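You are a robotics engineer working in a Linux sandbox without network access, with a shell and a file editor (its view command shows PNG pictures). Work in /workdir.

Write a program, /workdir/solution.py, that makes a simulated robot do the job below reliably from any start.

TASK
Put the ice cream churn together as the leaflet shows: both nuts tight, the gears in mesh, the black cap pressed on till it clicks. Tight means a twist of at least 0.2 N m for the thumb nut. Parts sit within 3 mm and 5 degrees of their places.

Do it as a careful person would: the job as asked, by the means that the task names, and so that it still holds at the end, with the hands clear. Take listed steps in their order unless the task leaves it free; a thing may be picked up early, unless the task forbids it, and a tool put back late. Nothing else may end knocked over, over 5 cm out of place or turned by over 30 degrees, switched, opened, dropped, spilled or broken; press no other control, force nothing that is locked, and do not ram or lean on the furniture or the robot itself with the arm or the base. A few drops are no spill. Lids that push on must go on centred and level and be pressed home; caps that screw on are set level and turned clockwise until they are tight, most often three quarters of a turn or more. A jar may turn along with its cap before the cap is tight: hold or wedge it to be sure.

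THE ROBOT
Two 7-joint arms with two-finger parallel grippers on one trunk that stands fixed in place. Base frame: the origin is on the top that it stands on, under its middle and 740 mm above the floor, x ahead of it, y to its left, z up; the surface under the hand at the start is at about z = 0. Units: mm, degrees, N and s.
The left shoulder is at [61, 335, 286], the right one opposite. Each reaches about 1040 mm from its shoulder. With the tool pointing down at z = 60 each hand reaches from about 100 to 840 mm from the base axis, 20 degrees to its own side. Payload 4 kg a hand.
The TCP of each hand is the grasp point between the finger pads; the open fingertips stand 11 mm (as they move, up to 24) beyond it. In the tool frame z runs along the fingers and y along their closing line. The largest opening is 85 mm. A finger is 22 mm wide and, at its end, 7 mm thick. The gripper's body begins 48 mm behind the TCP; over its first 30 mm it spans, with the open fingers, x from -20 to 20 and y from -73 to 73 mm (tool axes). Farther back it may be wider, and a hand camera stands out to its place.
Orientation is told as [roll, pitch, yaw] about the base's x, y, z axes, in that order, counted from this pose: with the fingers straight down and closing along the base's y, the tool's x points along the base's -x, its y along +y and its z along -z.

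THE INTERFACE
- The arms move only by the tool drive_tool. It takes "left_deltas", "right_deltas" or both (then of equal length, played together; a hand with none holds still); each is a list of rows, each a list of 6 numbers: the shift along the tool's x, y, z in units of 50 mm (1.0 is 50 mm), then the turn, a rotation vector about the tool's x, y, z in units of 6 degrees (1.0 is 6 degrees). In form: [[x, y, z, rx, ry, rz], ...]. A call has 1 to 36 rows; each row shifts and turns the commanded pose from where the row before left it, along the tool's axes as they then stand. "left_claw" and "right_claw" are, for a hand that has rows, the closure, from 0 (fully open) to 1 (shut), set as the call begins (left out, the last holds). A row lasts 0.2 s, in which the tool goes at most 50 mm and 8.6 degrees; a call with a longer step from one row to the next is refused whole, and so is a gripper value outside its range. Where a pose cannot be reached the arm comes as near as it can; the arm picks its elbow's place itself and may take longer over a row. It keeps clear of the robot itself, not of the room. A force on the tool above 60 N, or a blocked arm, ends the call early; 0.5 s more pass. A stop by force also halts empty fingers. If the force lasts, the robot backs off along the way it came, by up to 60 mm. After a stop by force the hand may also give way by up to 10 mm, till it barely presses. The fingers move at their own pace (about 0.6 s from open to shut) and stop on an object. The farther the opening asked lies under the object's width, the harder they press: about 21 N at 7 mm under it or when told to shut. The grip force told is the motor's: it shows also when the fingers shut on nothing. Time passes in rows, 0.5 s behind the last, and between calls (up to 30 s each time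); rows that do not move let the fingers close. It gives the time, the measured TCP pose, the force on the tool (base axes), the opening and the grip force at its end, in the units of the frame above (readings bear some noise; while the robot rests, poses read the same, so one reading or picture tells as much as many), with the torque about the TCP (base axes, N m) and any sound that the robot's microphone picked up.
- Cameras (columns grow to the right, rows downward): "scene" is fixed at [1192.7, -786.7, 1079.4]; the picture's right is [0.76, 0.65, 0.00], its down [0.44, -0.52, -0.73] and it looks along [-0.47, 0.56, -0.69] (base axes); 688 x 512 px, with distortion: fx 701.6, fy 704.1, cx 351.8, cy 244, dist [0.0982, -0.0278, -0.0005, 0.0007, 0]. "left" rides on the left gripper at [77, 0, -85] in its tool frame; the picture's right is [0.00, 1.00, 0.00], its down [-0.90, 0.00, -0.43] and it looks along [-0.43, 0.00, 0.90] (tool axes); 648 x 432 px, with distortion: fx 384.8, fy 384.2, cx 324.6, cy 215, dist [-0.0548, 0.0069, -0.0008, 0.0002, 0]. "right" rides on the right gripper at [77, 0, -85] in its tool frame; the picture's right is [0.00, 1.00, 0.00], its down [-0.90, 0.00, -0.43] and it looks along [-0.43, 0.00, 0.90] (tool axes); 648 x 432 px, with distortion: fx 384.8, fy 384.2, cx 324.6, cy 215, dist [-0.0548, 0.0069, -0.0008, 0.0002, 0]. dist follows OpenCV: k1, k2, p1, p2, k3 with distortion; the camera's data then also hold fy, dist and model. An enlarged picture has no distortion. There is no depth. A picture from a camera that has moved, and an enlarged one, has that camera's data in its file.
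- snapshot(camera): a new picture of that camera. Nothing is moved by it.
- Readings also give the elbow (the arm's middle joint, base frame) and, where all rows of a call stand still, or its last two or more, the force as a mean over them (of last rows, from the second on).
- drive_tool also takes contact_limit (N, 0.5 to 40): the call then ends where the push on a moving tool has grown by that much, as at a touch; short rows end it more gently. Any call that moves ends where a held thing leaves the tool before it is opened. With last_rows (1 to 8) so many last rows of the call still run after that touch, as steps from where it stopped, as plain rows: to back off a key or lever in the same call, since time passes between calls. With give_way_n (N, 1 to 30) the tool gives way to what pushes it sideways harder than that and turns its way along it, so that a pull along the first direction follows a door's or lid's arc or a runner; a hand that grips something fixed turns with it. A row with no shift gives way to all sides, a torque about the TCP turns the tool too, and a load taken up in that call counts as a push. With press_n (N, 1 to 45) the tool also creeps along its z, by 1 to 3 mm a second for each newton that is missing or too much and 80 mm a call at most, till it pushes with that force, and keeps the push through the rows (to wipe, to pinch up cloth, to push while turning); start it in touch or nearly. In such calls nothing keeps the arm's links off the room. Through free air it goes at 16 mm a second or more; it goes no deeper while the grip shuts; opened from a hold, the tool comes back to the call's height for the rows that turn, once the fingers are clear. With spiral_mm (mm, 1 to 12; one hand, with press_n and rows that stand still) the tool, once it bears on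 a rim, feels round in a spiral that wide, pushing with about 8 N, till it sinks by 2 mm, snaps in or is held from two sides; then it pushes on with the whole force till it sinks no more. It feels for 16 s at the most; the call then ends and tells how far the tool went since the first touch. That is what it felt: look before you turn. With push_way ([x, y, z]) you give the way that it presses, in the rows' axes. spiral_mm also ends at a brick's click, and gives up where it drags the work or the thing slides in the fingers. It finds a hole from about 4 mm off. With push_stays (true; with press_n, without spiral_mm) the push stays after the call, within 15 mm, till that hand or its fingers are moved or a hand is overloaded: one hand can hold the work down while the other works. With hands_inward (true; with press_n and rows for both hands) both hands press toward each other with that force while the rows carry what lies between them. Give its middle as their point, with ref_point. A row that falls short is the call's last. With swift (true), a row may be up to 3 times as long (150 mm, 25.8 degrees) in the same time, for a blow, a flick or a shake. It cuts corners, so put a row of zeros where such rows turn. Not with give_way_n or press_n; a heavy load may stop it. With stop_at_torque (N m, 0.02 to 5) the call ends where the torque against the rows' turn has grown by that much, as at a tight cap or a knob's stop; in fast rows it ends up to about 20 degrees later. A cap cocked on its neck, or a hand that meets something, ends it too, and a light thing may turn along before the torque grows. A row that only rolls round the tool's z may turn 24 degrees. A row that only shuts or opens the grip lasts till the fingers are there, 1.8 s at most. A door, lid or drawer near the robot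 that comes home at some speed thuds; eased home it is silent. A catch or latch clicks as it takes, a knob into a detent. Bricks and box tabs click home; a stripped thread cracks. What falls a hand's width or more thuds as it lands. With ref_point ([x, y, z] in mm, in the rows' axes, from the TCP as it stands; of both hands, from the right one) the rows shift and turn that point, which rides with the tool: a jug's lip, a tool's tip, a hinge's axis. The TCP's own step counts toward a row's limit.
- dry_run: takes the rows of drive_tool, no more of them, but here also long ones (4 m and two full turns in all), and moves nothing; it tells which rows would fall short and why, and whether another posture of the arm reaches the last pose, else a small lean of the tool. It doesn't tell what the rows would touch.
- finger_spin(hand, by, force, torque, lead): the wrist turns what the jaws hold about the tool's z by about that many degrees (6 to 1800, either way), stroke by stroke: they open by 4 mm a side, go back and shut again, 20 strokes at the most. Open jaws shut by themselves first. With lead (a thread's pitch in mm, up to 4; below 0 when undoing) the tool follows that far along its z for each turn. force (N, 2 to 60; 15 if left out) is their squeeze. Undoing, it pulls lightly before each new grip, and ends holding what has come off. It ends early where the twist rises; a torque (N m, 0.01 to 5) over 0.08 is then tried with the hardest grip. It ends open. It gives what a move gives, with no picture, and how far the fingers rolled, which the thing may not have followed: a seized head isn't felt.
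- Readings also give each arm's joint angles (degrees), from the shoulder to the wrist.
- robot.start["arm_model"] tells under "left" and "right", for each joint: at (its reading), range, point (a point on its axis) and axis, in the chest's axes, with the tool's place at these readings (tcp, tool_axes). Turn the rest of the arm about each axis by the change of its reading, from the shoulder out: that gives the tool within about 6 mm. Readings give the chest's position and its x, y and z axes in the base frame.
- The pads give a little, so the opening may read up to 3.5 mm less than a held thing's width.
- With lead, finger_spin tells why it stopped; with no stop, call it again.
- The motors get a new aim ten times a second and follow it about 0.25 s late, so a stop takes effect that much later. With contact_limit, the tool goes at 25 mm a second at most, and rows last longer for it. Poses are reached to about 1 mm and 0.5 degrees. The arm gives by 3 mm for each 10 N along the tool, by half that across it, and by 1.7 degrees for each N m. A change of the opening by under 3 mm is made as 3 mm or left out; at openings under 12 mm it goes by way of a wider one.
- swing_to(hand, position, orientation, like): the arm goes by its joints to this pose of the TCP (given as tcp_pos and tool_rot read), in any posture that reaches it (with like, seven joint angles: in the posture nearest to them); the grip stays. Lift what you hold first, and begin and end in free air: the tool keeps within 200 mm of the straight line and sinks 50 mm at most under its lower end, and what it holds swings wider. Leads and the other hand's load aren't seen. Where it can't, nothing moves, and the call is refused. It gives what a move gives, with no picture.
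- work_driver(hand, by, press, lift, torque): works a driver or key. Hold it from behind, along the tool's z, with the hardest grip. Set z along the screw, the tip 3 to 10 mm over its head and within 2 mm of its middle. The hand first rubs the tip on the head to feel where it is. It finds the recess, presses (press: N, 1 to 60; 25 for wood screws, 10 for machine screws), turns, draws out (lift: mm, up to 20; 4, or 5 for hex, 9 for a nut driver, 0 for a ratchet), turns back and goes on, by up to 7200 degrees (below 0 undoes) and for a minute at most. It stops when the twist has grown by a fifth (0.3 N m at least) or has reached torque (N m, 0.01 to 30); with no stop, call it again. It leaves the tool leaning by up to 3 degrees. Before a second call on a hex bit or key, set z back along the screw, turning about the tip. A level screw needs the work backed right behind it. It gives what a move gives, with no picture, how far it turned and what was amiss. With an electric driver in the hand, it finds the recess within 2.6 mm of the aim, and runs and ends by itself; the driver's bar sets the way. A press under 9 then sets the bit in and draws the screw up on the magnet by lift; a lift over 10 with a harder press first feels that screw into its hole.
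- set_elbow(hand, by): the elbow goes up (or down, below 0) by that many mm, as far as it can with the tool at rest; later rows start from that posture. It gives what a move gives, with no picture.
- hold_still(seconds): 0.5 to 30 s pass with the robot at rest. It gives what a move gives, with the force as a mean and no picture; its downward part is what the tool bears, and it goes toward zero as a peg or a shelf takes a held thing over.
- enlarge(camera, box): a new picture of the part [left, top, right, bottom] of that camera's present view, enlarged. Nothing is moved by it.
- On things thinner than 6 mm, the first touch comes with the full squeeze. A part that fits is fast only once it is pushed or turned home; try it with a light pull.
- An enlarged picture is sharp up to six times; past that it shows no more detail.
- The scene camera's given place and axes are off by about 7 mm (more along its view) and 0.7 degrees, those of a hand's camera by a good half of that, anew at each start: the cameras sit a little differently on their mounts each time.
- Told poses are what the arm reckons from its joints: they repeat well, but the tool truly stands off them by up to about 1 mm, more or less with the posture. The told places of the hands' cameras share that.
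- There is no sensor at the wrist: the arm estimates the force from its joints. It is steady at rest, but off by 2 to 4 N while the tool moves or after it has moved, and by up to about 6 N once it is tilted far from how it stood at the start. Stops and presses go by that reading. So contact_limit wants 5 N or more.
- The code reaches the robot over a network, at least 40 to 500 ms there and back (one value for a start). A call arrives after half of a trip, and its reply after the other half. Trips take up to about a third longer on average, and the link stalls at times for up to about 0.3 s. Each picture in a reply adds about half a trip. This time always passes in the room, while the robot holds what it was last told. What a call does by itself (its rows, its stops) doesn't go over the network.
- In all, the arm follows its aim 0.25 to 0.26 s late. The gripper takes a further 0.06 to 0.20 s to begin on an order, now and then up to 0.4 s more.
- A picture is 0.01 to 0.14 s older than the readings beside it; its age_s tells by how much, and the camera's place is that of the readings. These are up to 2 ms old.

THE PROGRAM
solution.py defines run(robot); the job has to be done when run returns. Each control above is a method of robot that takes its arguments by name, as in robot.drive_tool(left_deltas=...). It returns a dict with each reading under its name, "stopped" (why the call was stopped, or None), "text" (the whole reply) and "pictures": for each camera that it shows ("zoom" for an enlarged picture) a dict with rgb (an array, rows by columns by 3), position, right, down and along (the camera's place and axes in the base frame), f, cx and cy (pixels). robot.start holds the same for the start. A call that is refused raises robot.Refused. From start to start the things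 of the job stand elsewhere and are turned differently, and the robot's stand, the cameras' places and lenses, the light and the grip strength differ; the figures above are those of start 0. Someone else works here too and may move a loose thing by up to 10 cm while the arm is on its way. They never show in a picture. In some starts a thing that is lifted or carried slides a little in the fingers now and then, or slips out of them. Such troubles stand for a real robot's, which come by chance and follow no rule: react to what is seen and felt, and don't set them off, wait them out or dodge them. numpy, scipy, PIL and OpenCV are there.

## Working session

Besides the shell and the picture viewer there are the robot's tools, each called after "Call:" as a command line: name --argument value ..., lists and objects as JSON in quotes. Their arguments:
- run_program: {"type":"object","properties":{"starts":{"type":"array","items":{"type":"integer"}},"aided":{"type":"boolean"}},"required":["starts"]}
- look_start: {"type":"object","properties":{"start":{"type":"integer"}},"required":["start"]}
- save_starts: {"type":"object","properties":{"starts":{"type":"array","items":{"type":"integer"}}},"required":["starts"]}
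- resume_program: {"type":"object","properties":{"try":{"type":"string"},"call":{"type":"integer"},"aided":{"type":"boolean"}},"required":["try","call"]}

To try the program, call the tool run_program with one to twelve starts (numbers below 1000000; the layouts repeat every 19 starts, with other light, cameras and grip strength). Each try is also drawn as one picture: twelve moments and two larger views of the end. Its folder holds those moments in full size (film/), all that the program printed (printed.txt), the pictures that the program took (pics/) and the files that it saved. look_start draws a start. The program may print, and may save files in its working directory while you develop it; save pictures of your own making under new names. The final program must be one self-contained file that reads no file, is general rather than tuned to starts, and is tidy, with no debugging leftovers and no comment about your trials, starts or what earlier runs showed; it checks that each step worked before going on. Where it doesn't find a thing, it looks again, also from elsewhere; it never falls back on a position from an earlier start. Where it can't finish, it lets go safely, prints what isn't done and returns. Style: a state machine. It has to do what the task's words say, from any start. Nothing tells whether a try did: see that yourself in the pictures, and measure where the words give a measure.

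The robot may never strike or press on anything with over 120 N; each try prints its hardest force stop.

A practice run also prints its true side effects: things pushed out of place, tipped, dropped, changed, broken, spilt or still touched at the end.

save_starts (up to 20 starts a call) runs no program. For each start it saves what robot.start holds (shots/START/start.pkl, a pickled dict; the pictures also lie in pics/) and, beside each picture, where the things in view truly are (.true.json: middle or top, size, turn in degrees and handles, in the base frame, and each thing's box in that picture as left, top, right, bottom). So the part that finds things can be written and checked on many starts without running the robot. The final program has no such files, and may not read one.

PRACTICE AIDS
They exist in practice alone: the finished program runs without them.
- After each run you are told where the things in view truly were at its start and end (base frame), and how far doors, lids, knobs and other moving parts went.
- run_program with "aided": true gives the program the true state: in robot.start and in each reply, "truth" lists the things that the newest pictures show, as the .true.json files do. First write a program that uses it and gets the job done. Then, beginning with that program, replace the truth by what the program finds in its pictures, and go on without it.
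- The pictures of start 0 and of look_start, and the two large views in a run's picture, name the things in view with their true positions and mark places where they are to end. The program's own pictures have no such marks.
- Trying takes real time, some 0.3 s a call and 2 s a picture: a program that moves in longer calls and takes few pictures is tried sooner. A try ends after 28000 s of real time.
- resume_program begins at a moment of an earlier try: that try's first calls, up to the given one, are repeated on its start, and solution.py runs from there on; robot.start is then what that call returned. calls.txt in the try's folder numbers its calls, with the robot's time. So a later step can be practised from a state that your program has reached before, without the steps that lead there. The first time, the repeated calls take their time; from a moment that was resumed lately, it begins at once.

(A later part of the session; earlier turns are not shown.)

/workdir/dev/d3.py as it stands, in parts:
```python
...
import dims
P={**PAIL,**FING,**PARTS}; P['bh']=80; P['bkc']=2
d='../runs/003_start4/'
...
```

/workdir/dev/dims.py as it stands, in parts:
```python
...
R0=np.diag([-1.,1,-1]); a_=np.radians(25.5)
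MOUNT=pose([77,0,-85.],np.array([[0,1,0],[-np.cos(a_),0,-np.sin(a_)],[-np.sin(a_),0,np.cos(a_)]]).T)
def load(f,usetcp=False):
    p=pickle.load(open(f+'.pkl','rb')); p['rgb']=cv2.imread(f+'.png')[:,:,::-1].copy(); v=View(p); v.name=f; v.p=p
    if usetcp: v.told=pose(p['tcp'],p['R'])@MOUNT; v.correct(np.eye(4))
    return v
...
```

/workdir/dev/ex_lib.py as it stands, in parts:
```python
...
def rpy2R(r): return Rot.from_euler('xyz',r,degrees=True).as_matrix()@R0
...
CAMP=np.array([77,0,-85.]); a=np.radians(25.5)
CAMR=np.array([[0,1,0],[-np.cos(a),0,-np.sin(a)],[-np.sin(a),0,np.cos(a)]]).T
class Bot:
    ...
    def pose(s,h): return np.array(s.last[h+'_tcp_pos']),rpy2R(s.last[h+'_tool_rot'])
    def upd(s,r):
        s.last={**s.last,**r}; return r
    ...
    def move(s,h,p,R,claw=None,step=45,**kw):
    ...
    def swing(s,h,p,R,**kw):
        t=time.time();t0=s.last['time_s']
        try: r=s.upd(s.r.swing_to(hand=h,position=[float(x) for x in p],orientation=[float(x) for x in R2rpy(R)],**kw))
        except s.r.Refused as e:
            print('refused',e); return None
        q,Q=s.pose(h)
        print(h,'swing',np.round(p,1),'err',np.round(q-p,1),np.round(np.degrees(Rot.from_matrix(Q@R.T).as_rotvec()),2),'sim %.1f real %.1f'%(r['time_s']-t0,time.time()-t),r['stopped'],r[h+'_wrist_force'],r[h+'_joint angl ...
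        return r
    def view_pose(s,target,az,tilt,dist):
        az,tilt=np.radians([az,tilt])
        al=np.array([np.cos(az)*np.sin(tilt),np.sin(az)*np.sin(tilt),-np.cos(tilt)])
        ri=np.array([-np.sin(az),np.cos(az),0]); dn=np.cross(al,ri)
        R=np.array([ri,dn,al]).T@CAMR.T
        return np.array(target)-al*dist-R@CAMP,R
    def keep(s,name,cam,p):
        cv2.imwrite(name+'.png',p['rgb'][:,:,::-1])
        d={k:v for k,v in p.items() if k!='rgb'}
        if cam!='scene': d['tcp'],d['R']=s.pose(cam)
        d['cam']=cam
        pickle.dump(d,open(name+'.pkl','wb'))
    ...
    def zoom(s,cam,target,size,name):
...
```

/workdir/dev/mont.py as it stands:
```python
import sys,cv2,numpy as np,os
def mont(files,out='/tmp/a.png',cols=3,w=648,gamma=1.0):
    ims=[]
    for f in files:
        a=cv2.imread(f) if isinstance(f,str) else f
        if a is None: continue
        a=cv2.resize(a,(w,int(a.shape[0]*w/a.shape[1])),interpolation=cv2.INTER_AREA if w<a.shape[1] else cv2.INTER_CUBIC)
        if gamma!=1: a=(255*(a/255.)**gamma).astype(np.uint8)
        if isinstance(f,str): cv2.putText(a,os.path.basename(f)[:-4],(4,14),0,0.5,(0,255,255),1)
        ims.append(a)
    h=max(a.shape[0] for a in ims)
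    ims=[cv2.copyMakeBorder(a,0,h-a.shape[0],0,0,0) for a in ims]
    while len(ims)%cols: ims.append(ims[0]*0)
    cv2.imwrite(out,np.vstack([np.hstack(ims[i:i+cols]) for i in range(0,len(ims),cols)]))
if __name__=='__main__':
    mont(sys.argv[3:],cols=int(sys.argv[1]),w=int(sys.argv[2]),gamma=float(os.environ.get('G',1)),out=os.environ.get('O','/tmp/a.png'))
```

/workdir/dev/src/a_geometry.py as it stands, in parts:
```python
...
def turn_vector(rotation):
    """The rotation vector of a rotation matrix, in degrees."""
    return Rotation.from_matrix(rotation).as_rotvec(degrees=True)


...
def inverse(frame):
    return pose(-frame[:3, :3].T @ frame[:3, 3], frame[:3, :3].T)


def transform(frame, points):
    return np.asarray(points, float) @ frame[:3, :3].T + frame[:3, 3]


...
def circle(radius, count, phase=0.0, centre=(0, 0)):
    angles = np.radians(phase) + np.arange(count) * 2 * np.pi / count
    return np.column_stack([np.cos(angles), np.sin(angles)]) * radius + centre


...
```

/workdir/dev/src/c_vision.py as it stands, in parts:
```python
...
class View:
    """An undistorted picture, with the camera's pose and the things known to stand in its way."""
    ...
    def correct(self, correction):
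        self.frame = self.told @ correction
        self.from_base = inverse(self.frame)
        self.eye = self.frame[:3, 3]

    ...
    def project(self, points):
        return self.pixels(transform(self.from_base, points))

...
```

View /tmp/a.png

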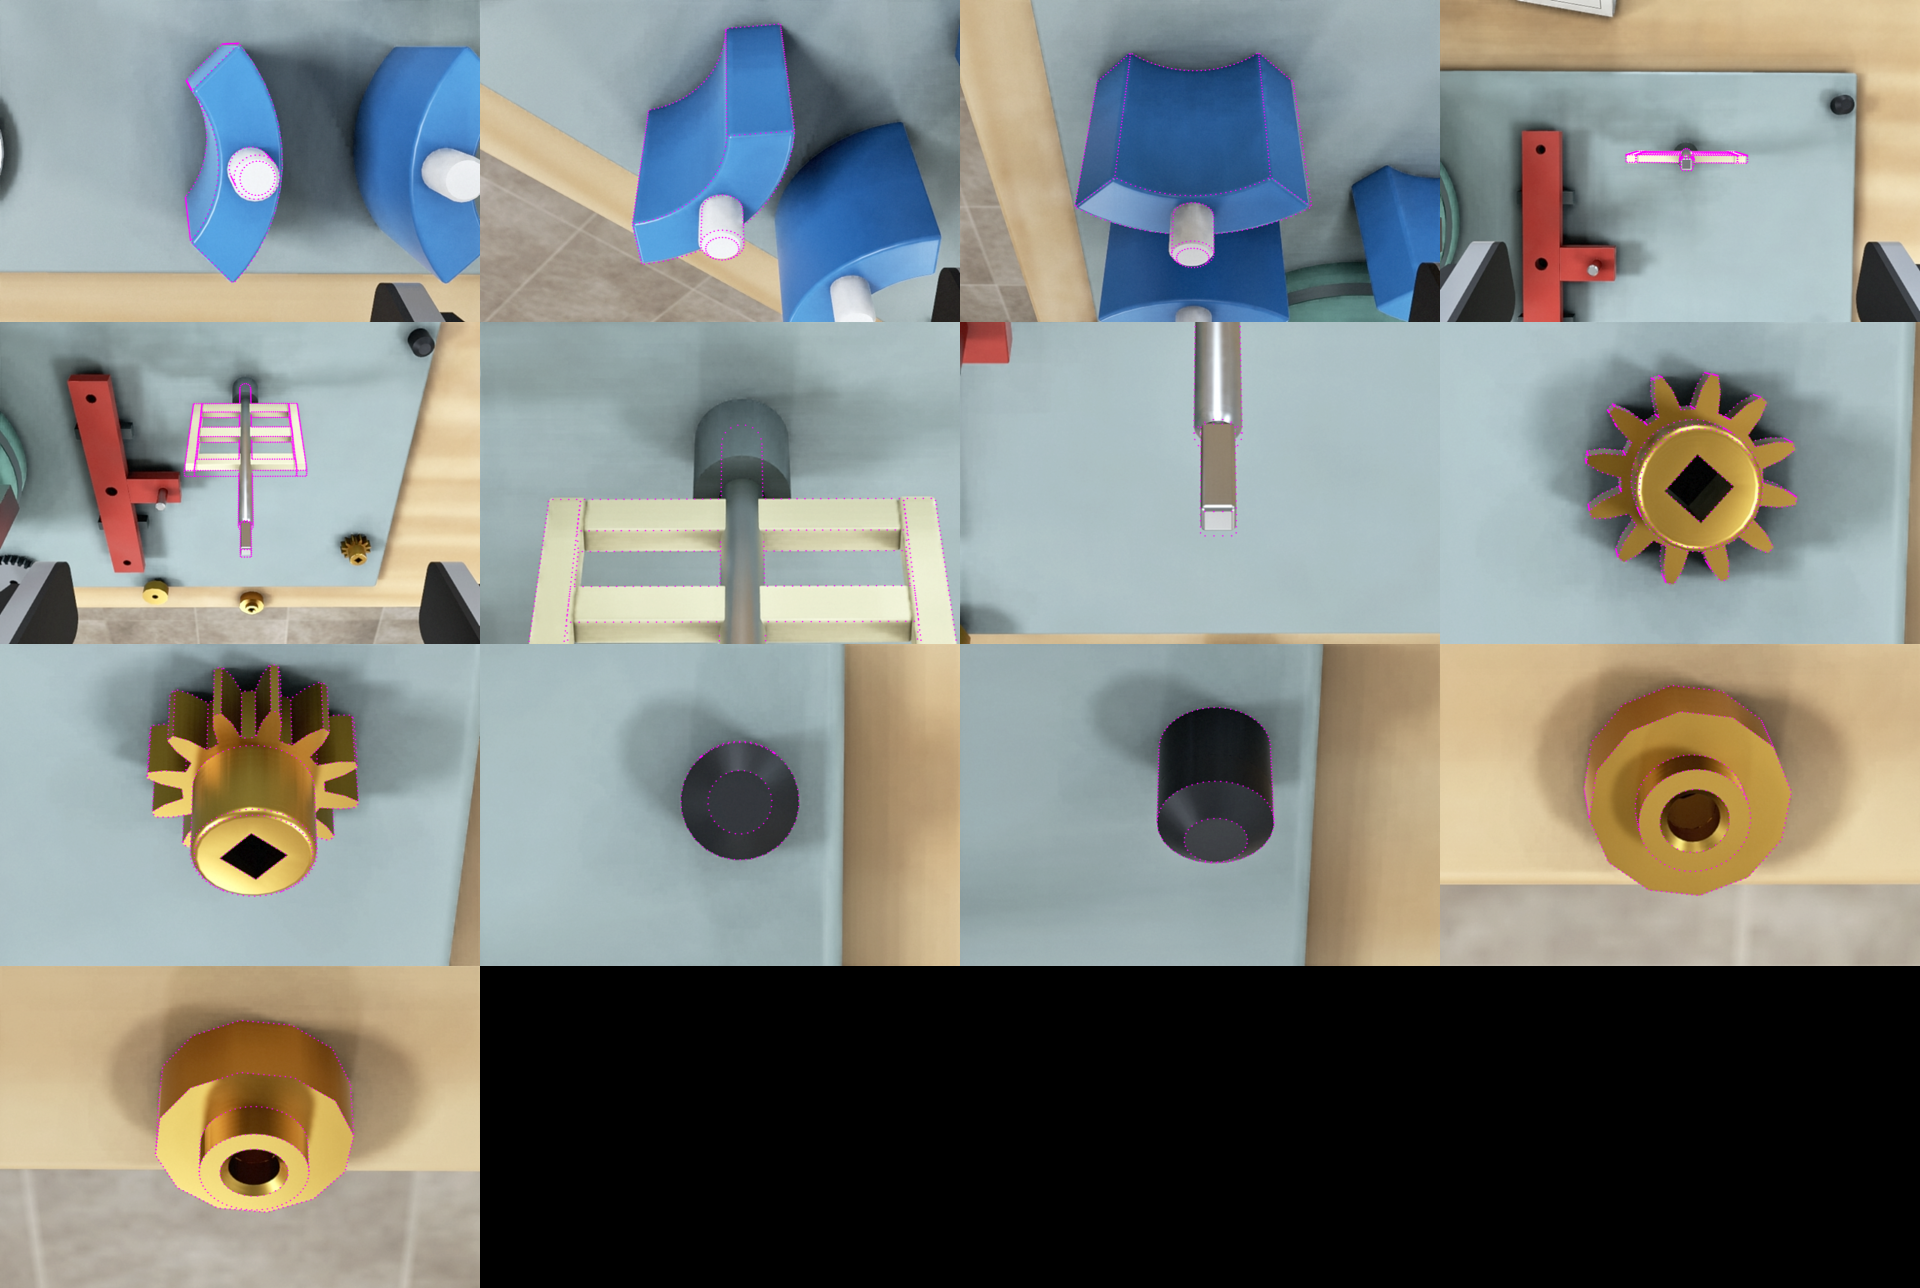

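```bash
cd /workdir/dev; cat > ex3.py <<'E'
import os
def run(robot):
    b=Bot(robot)
    print('cwd',os.getcwd(), os.path.exists('/workdir/dev/dims.py'), os.cpu_count())
    t=time.time(); a=np.random.rand(1500,1500); a@a; t1=time.time()
    for i in range(3000000): pass
    print('bench',t1-t,time.time()-t1)
    h='left'
    def cam():
        r=robot.enlarge(camera=h,box=[300,200,360,240]); z=r['pictures']['zoom']
        C=np.array([z['right'],z['down'],z['along']]).T; R=C@CAMR.T
        return np.array(z['position'])-R@CAMP,R,r
    p0,Ra,r=cam(); print(list(r.keys()))
    def step(name,rows,**k):
        r=b.upd(robot.drive_tool(left_deltas=rows,**k)); p,R,_=cam(); q,Q=b.pose(h)
        print(name,'cam',np.round(Ra.T@(p-p0),2),np.round(np.degrees(Rot.from_matrix(Ra.T@R).as_rotvec()),2),'tcp',np.round(Ra.T@(q-p0),2),np.round(np.degrees(Rot.from_matrix(Ra.T@Q).as_rotvec()),2))
    z=[0]*6
    def d(x=0,y=0,w=0,rz=0): return [x/50,y/50,w/50,0,0,rz/6]
    for i in range(3): step('zero',[z])
    for i in range(5): step('x+.3',[d(.3),z])
    step('x-1.5',[d(-1.5),z])
    for i in range(3): step('y+.6',[d(0,.6),z])
    step('y-1.8',[d(0,-1.8),z])
    for i in range(3):
        step('z+20',[d(w=10)]*2+[z]); step('z-20',[d(w=-10)]*2+[z])
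    for i in range(2):
        step('y+200',[d(y=40)]*5); step('y-200',[d(y=-40)]*5)
    step('zero',[z]*3)
    step('rz+40',[d(rz=-8)]*5+[z]); step('rz-40',[d(rz=8)]*5+[z])
    step('z+20 guarded',[d(w=5)]*4,contact_limit=6); step('z-20',[d(w=-10)]*2+[z])
    print(robot.dry_run(left_deltas=[d(y=200),d(rz=-90),d(rz=-90),d(x=900)])['text'])
    print(robot.dry_run(left_deltas=[d(y=200),d(rz=90),d(rz=90)]))
    print(b.last['left_elbow']); r=b.upd(robot.set_elbow(hand='left',by=200)); print(r['text'])
    # side view of the right gripper
    b.swing('right',[520,-200,330],rpy2R([0,0,90]))
    tgt=np.array([520,-200,390.])
    p,R=b.view_pose(tgt,-90,80,330)
    b.swing('left',p,R)
    for cl in (0,0.7):
        b.upd(robot.drive_tool(right_deltas=[z]*5,right_claw=cl))
        b.zoom('left',tgt,220,f'side{cl}'); pickle.dump((b.pose('right'),b.last['right_width']),open(f'side{cl}_r.pkl','wb'))
    b.move('right',[520,-200,330],rpy2R([0,0,180]))
    b.zoom('left',tgt,260,'side2'); pickle.dump((b.pose('right'),b.last['right_width']),open('side2_r.pkl','wb'))
E
cat ex_lib.py ex3.py > ../solution.py
```

```text
(no output)
```

Call:
run_program --starts '[4]'

```text
start 4: the program ran to its end; ended at 82 s after 68 calls; force stops 0; side effects: none; picture: runs/005_start4/film.png
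truly, at the start (base frame, mm): steel canister middle [499.0, -451.0, 69.0], turned -73.0 degrees; freezer block middle [655.0, -205.0, 64.0], turned -90.0 degrees; freezer block middle [655.0, -293.0, 64.0], turned 90.0 degrees; freezer block middle [515.0, -215.0, 64.0], turned 90.0 degrees; freezer block middle [442.0, -314.0, 64.0], turned 101.0 degrees; churn paddle middle [495.0, 210.0, 94.0], turned 90.0 degrees; white canister lid middle [659.0, -450.0, 25.0], turned -41.0 degrees; red bridge middle [580.0, 121.0, 36.0], turned 0.0 degrees; small gear middle [664.0, 314.0, 22.0], turned -41.0 degrees; crank gear middle [710.0, -21.0, 31.0], turned 40.0 degrees; thumb nut middle [762.0, 217.0, 8.0], turned -112.0 degrees; thumb nut middle [725.0, 119.0, 19.0], turned 157.0 degrees; pin cap middle [456.0, 331.0, 20.0], turned -139.0 degrees; churn pail middle [550.0, -55.0, 95.0], turned 90.0 degrees; ice cream churn leaflet middle [257.0, -40.0, 133.0], turned 80.0 degrees; ice cream churn board middle [580.0, -55.0, 17.0], turned 90.0 degrees
truly, at the end (base frame, mm): steel canister middle [499.0, -451.0, 69.0], turned -73.0 degrees; freezer block middle [655.0, -205.0, 64.0], turned -90.0 degrees; freezer block middle [655.0, -293.0, 64.0], turned 90.0 degrees; freezer block middle [515.0, -215.0, 64.0], turned 90.0 degrees; freezer block middle [442.0, -314.0, 64.0], turned 101.0 degrees; churn paddle middle [495.0, 210.0, 94.0], turned 90.0 degrees; white canister lid middle [659.0, -450.0, 25.0], turned -41.0 degrees; red bridge middle [580.0, 121.0, 36.0], turned 0.0 degrees; small gear middle [664.0, 314.0, 22.0], turned -41.0 degrees; crank gear middle [710.0, -21.0, 31.0], turned 40.0 degrees; thumb nut middle [762.0, 217.0, 8.0], turned -112.0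 degrees; thumb nut middle [725.0, 119.0, 19.0], turned 157.0 degrees; pin cap middle [456.0, 331.0, 20.0], turned -139.0 degrees; churn pail middle [550.0, -55.0, 95.0], turned 90.0 degrees; ice cream churn board middle [580.0, -55.0, 17.0], turned 90.0 degrees; ice cream churn leaflet middle [257.0, -40.0, 133.0], turned 80.0 degrees

y+200 cam [ 1.0000e-02  1.9894e+02 -2.6000e-01] [-0.04  0.08  0.02] tcp [ 1.1000e-01  1.9966e+02 -5.5000e-01] [-0.03 -0.09  0.03]
y-200 cam [0.11 0.69 0.12] [ 0.01  0.01 -0.  ] tcp [0.12 1.26 0.02] [-0.03 -0.09  0.03]
zero cam [0.12 0.7  0.22] [-0.    0.01  0.  ] tcp [0.12 1.26 0.02] [-0.03 -0.09  0.03]
rz+40 cam [ 0.41  0.04 -0.06] [ -0.2    0.07 -39.73] tcp [ 0.32  0.76 -0.18] [ -0.2   -0.09 -39.77]
rz-40 cam [-0.25  0.23 -0.34] [ 0.01 -0.1  -0.03] tcp [-0.18  0.86 -0.38] [-0.03 -0.19  0.03]
z+20 guarded cam [-0.14 -0.07 19.77] [ 0.01 -0.09 -0.05] tcp [-0.08  0.63 19.72] [-0.03 -0.19 -0.07]
z-20 cam [-0.   -0.07 -0.06] [ 0.03 -0.13 -0.06] tcp [ 0.12  0.76 -0.38] [-0.03 -0.29 -0.07]
left hand would fall short: row 4 (row 4: joint 6 at its end (1 is at the shoulder); short by 673.0 mm and 0.0 degrees; no clear posture reaches the last pose from here)
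{'stopped': None, 'text': 'left hand would fall short: row 2, 3 (row 2: joint 6, 7 at its end (1 is at the shoulder); short by 1.0 mm and 29.0 degrees; another posture of the arm reaches the last pose)', 'left hand would fall short': 'row 2, 3 (row 2: joint 6, 7 at its end (1 is at the shoulder); short by 1.0 mm and 29.0 degrees; another posture of the arm reaches the last pose)', 'pictures': {}}
[213.0, 280.1, 675.2]
time_s: 57.1
left_tcp_pos: [453.5, 76.8, 366.3]
left_tool_rot: [0.1, -0.2, 0.1]
left_wrist_force: [-0.3, 1.1, 1.1]
left_wrist_torque: [-0.12, -0.15, 0.0]
left_width: 85.2
left_grasp_force: 0.1
left_joint angles: [20.2, 22.7, -20.4, 68.5, 8.0, 89.9, 140.8]
left_elbow: [213.0, 280.1, 675.2]
left hand out of reach, approached as far as the arm can: row 1
right_tcp_pos: [494.7, -403.4, 335.9]
right_tool_rot: [0.0, -0.1, 0.0]
right_wrist_force: [-0.7, 0.0, -0.2]
right_wrist_torque: [0.04, -0.11, 0.0]
right_width: 85.2
right_grasp_force: 0.0
right_joint angles: [29.3, 24.5, 60.8, 81.1, -21.3, 86.5, -149.5]
right_elbow: [220.8, -249.9, 665.9]
chest position: [-0.1, 0.1, 285.7]
chest axes: [[1.0, 0.0, 0.0], [0.0, 1.0, 0.0], [0.0, 0.0, 1.0]]
right swing [ 520 -200  330] err [-0.1  0.   0.3] [-0.2 -0.1  0.1] sim 3.5 real 6.2 None [-1.2, -1.9, -0.6] [25.7, 23.2, 15.7, 73.3, -5.9, 84.3, -100.5]
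left swing [520.   11.1 460.6] err [ 0.   0.  -0.1] [ 0.1  -0.23 -0.17] sim 12.5 real 18.0 None [-2.2, -1.7, 3.9] [7.8, 21.3, -0.6, 75.6, -54.8, 79.2, -88.9]
right move [ 520 -200  330] err [ 0.3 -0.2 -0.1] [ 0.4  0.2 -0.1] sim 3.7 real 5.1 None [-0.3, 0.0, 0.3] 25.7 0.0 [13.8, 23.3, -2.4, 72.7, 0.5, 84.0, -16.1] []
```

```bash
cd /workdir; head -34 runs/005_start4/printed.txt | cut -c1-220; cd dev; cat > d4.py <<'E'
from dims import *
d='../runs/005_start4/'
cals=pickle.load(open('cal4.pkl','rb'))
def cal(x): return pose(x[:3],cv2.Rodrigues(x[3:])[0])
ims=[]
for n in ('side0','side0.7','side2'):
    v=load(d+n); v.correct(cal(cals['left'])); (p,R),w=pickle.load(open(d+n+'_r.pkl','rb')); T=pose(p,R)
    # rectify onto the tool's mid plane
    s=4; a,b=np.meshgrid(np.arange(-100,100,1/s),np.arange(-150,40,1/s))
    side=np.sign((inverse(T)@v.frame)[:2,3])
    pts=np.stack([a*0+side[0]*12,a,b],-1) if n!='side2' else np.stack([a,a*0+side[1]*20,b],-1)
    px=v.project(transform(T,pts)).astype(np.float32)
    im=cv2.remap(v.rgb[:,:,::-1],px[...,0],px[...,1],cv2.INTER_CUBIC); im=(255*(im/255.)**.5).astype(np.uint8)
    for k in range(-100,100,10):
        for j in range(-150,40,10): cv2.circle(im,((k+100)*s,(j+150)*s),2 if k%50 or j%50 else 4,(0,0,255),-1)
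    ims.append(im); print(w)
mont(ims,cols=3,w=660)
E
python3 d4.py
```

```text
cwd /workdir/runs/005_start4 True 2
bench 0.2744908332824707 0.0813593864440918
['stopped', 'text', '10.80 times; it has an f, cx and cy of its own', 'pictures']
zero cam [ 0.02 -0.    0.02] [-0.    0.01  0.01] tcp [ 0.32  0.66 -0.28] [-0.03 -0.09  0.03]
zero cam [ 0.02 -0.    0.02] [-0.    0.01  0.01] tcp [ 0.32  0.66 -0.38] [-0.03 -0.09  0.03]
zero cam [ 0.02 -0.    0.02] [-0.    0.01  0.01] tcp [ 0.32  0.66 -0.38] [-0.03 -0.09  0.03]
x+.3 cam [ 0.02 -0.    0.02] [-0.    0.01  0.01] tcp [ 0.32  0.66 -0.38] [-0.03 -0.09  0.03]
x+.3 cam [ 0.02 -0.    0.02] [-0.    0.01  0.  ] tcp [ 0.32  0.66 -0.38] [-0.03 -0.09  0.03]
x+.3 cam [ 1.21 -0.05 -0.2 ] [0.02 0.01 0.02] tcp [ 1.72  0.56 -0.38] [-0.03 -0.09  0.03]
x+.3 cam [ 1.22 -0.06 -0.18] [0.01 0.01 0.03] tcp [ 1.72  0.56 -0.28] [-0.03 -0.09  0.03]
x+.3 cam [ 1.21 -0.06 -0.19] [0.01 0.01 0.03] tcp [ 1.72  0.56 -0.28] [-0.03 -0.09  0.03]
x-1.5 cam [ 0.13 -0.12 -0.08] [0.   0.02 0.01] tcp [ 0.12  0.66 -0.18] [-0.03 -0.09  0.03]
y+.6 cam [ 0.11 -0.12 -0.09] [0.   0.01 0.01] tcp [ 0.22  0.66 -0.28] [-0.03 -0.09  0.03]
y+.6 cam [-0.09  1.36 -0.3 ] [0.02 0.01 0.01] tcp [ 0.02  2.16 -0.28] [-0.03 -0.09  0.03]
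y+.6 cam [-0.08  1.35 -0.18] [0.02 0.01 0.01] tcp [ 0.02  2.06 -0.18] [-0.03 -0.09  0.03]
y-1.8 cam [ 0.03 -0.23  0.12] [0.01 0.02 0.01] tcp [0.12 0.76 0.02] [-0.03 -0.09  0.03]
z+20 cam [-1.00e-02 -6.00e-02  1.95e+01] [ 0.   -0.01  0.02] tcp [ 0.12  0.53 19.62] [-0.03 -0.09  0.03]
z-20 cam [-0.19  0.16 -0.29] [0.01 0.01 0.01] tcp [ 0.02  0.76 -0.18] [-0.03 -0.09  0.03]
z+20 cam [-0.07 -0.13 20.02] [-0.    0.02  0.01] tcp [2.000e-02 7.300e-01 2.012e+01] [-0.03 -0.09  0.03]
z-20 cam [-0.   0.2 -0.5] [ 0. -0. -0.] tcp [-0.08  0.96 -0.58] [-0.03 -0.09  0.03]
z+20 cam [-0.07 -0.03 20.02] [-0.01  0.02  0.02] tcp [-0.18  0.63 20.42] [-0.03 -0.09  0.03]
z-20 cam [-0.11  0.29 -0.51] [ 0.01 -0.01 -0.  ] tcp [ 0.52  0.96 -0.48] [-0.03 -0.09  0.03]
y+200 cam [-6.100e-01  1.994e+02  3.000e-02] [-0.04  0.07  0.04] tcp [-3.9000e-01  2.0006e+02  5.0000e-02] [-0.03  0.01  0.03]
y-200 cam [-0.13  0.79 -0.42] [ 0.01 -0.02 -0.01] tcp [-0.28  1.26 -0.18] [-0.03 -0.09  0.03]
y+200 cam [ 1.0000e-02  1.9894e+02 -2.6000e-01] [-0.04  0.08  0.02] tcp [ 1.1000e-01  1.9966e+02 -5.5000e-01] [-0.03 -0.09  0.03]
y-200 cam [0.11 0.69 0.12] [ 0.01  0.01 -0.  ] tcp [0.12 1.26 0.02] [-0.03 -0.09  0.03]
zero cam [0.12 0.7  0.22] [-0.    0.01  0.  ] tcp [0.12 1.26 0.02] [-0.03 -0.09  0.03]
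rz+40 cam [ 0.41  0.04 -0.06] [ -0.2    0.07 -39.73] tcp [ 0.32  0.76 -0.18] [ -0.2   -0.09 -39.77]
rz-40 cam [-0.25  0.23 -0.34] [ 0.01 -0.1  -0.03] tcp [-0.18  0.86 -0.38] [-0.03 -0.19  0.03]
z+20 guarded cam [-0.14 -0.07 19.77] [ 0.01 -0.09 -0.05] tcp [-0.08  0.63 19.72] [-0.03 -0.19 -0.07]
z-20 cam [-0.   -0.07 -0.06] [ 0.03 -0.13 -0.06] tcp [ 0.12  0.76 -0.38] [-0.03 -0.29 -0.07]
left hand would fall short: row 4 (row 4: joint 6 at its end (1 is at the shoulder); short by 673.0 mm and 0.0 degrees; no clear posture reaches the last pose from here)
{'stopped': None, 'text': 'left hand would fall short: row 2, 3 (row 2: joint 6, 7 at its end (1 is at the shoulder); short by 1.0 mm and 29.0 degrees; another posture of the arm reaches the last pose)', 'left hand would
[213.0, 280.1, 675.2]
85.2
25.7
25.7
```

View /tmp/a.png

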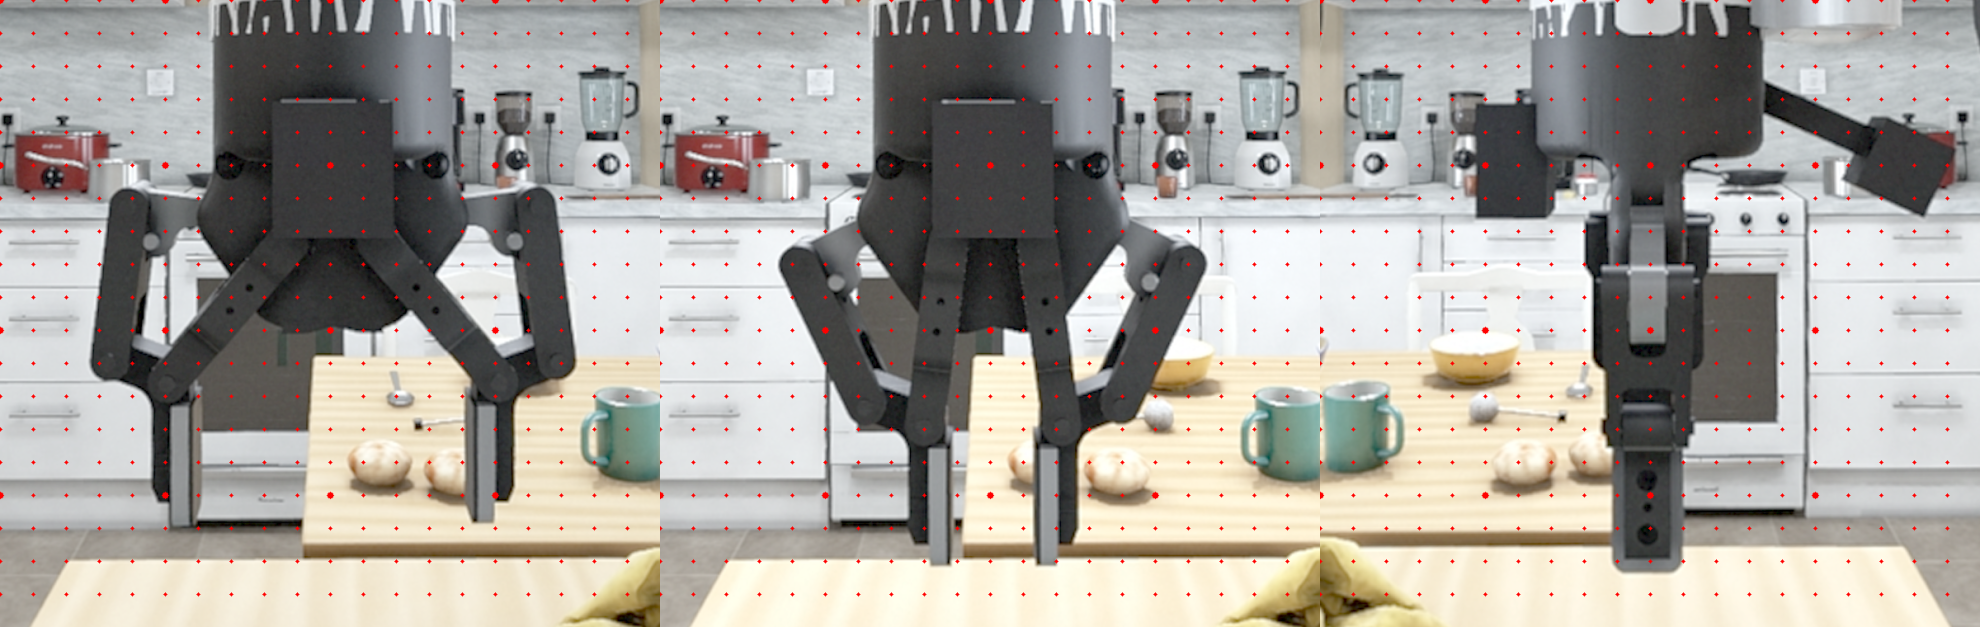

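```bash
cd /workdir/dev; cat > d5.py <<'E'
from dims import *
for h in ('left','right'):
    o=[]
    for s in range(19):
        st=pickle.load(open(f'../shots/{s}/start.pkl','rb'))
        T=pose(st[h+'_tcp_pos'],Rotation.from_euler('xyz',st[h+'_tool_rot'],degrees=True).as_matrix()@R0)
        v=View(st['pictures'][h]); d=inverse(T)@v.told
        o.append(np.r_[d[:3,3],turn_vector(MOUNT[:3,:3].T@d[:3,:3])])
    o=np.array(o); print(h,o.mean(0),o.std(0))
for s in range(19):
    st=pickle.load(open(f'../shots/{s}/start.pkl','rb')); print(s,st['left_tcp_pos'],st['right_tcp_pos'],st['left_tool_rot'],st['chest position'],st['arm_model']['left']['point'][1])
mont([f'../shots/{s}/pics/000_scene.png' for s in (1,2,7,9,13,14,15,17)],cols=4,w=500)
E
python3 d5.py; sed -i "s/P\['bh'\]=80;/P['bh']=83; P['d1']=95; P['dz']=143;/" d3.py; O=/tmp/b.png python3 - <<'E'
import subprocess,shutil
shutil.copy('/tmp/a.png','/tmp/keep.png')
print(subprocess.run('python3 d3.py pad',shell=True,capture_output=True,text=True,cwd='/workdir/dev').stdout)
shutil.copy('/tmp/keep.png','/tmp/a.png')
E
```

```text
left [ 76.85   0.08 -85.15   0.01  -0.     0.  ] [0.52 0.55 0.21 0.06 0.06 0.05]
right [ 77.06  -0.13 -84.29  -0.     0.01   0.01] [0.74 0.81 0.15 0.06 0.07 0.06]
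0 [446.3, 110.5, 288.5] [498.7, -335.6, 288.6] [0.0, 0.0, 0.0] [-0.2, -0.0, 285.7] [60.7, 335.3, 0.0]
1 [431.0, 160.0, 355.6] [435.9, -146.6, 357.2] [0.0, 0.0, 0.0] [-0.1, 0.1, 285.6] [60.3, 335.4, 0.0]
2 [419.6, 187.4, 346.5] [430.3, -162.3, 349.9] [-0.1, 0.0, 0.0] [0.1, -0.0, 285.9] [58.0, 335.0, 0.0]
3 [368.9, 72.9, 334.8] [372.5, -270.4, 364.8] [-0.1, 0.0, 0.0] [0.1, 0.1, 285.7] [61.9, 335.0, 0.0]
4 [453.3, 76.6, 366.4] [494.7, -403.4, 335.9] [0.1, -0.1, 0.0] [-0.1, 0.1, 285.7] [62.0, 335.0, 0.0]
5 [412.2, 203.6, 329.9] [416.8, -194.6, 337.5] [0.0, 0.0, 0.0] [0.0, 0.2, 285.8] [57.4, 334.7, 0.0]
6 [357.5, 117.4, 381.9] [499.1, -335.4, 244.3] [0.0, -0.1, 0.0] [-0.0, 0.0, 285.9] [61.3, 335.2, 0.0]
7 [504.8, 201.2, 292.8] [443.5, -118.5, 289.1] [-0.1, -0.1, 0.0] [0.1, -0.2, 285.8] [58.7, 335.2, 0.0]
8 [415.5, 196.7, 379.9] [349.8, -137.1, 388.3] [0.0, 0.0, 0.0] [0.2, -0.1, 285.7] [58.4, 335.1, 0.0]
9 [430.4, 160.3, 339.9] [421.9, -182.0, 305.4] [0.1, 0.0, 0.0] [-0.2, -0.1, 285.7] [60.5, 335.4, 0.0]
10 [435.9, 146.1, 350.7] [427.3, -170.1, 356.1] [0.0, 0.0, 0.0] [0.1, 0.0, 286.0] [59.3, 335.3, 0.0]
11 [454.4, 69.9, 376.9] [392.8, -239.5, 385.0] [0.0, 0.0, 0.0] [-0.0, 0.1, 285.7] [62.2, 334.9, 0.0]
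12 [440.4, 132.5, 346.3] [474.5, -265.3, 303.6] [0.0, 0.1, 0.0] [-0.0, -0.1, 285.8] [60.4, 335.4, 0.0]
13 [420.2, 186.6, 377.7] [430.8, -161.4, 306.4] [0.1, 0.0, 0.0] [0.0, -0.0, 285.8] [59.4, 335.3, 0.0]
14 [362.8, 100.6, 367.5] [480.7, -254.0, 317.4] [0.0, 0.0, 0.0] [-0.1, 0.0, 285.9] [61.2, 335.2, 0.0]
15 [408.2, 653.0, 373.2] [357.5, -117.4, 385.7] [0.0, 0.0, 0.0] [0.1, 0.1, 286.0] [57.3, 334.6, 0.0]
16 [434.1, 152.5, 304.9] [491.1, -233.0, 314.9] [0.0, 0.0, 0.0] [-0.0, 0.0, 285.9] [60.8, 335.3, 0.0]
17 [428.8, 165.8, 371.6] [429.4, -164.8, 295.5] [-0.2, -0.3, 0.0] [-0.1, -0.2, 285.7] [60.2, 335.4, 0.0]
18 [434.2, 151.6, 298.0] [454.9, -297.7, 340.6] [-0.1, 0.0, 0.1] [0.1, 0.0, 285.7] [60.0, 335.4, 0.0]
== pad
{'dr': 4.0, 'dz': 144.75, 'dsq': 2.8, 'dt': 2.27, 'd0': 25.07, 'd1': 95.14, 'dm': 60.13, 'db': 5.54}
med miss 0.16038067088740307
cal left [-0.    0.   -0.01] [-0. -0.  0.]
pose pad [495.07 210.58  11.46] 90.03 0.17
```

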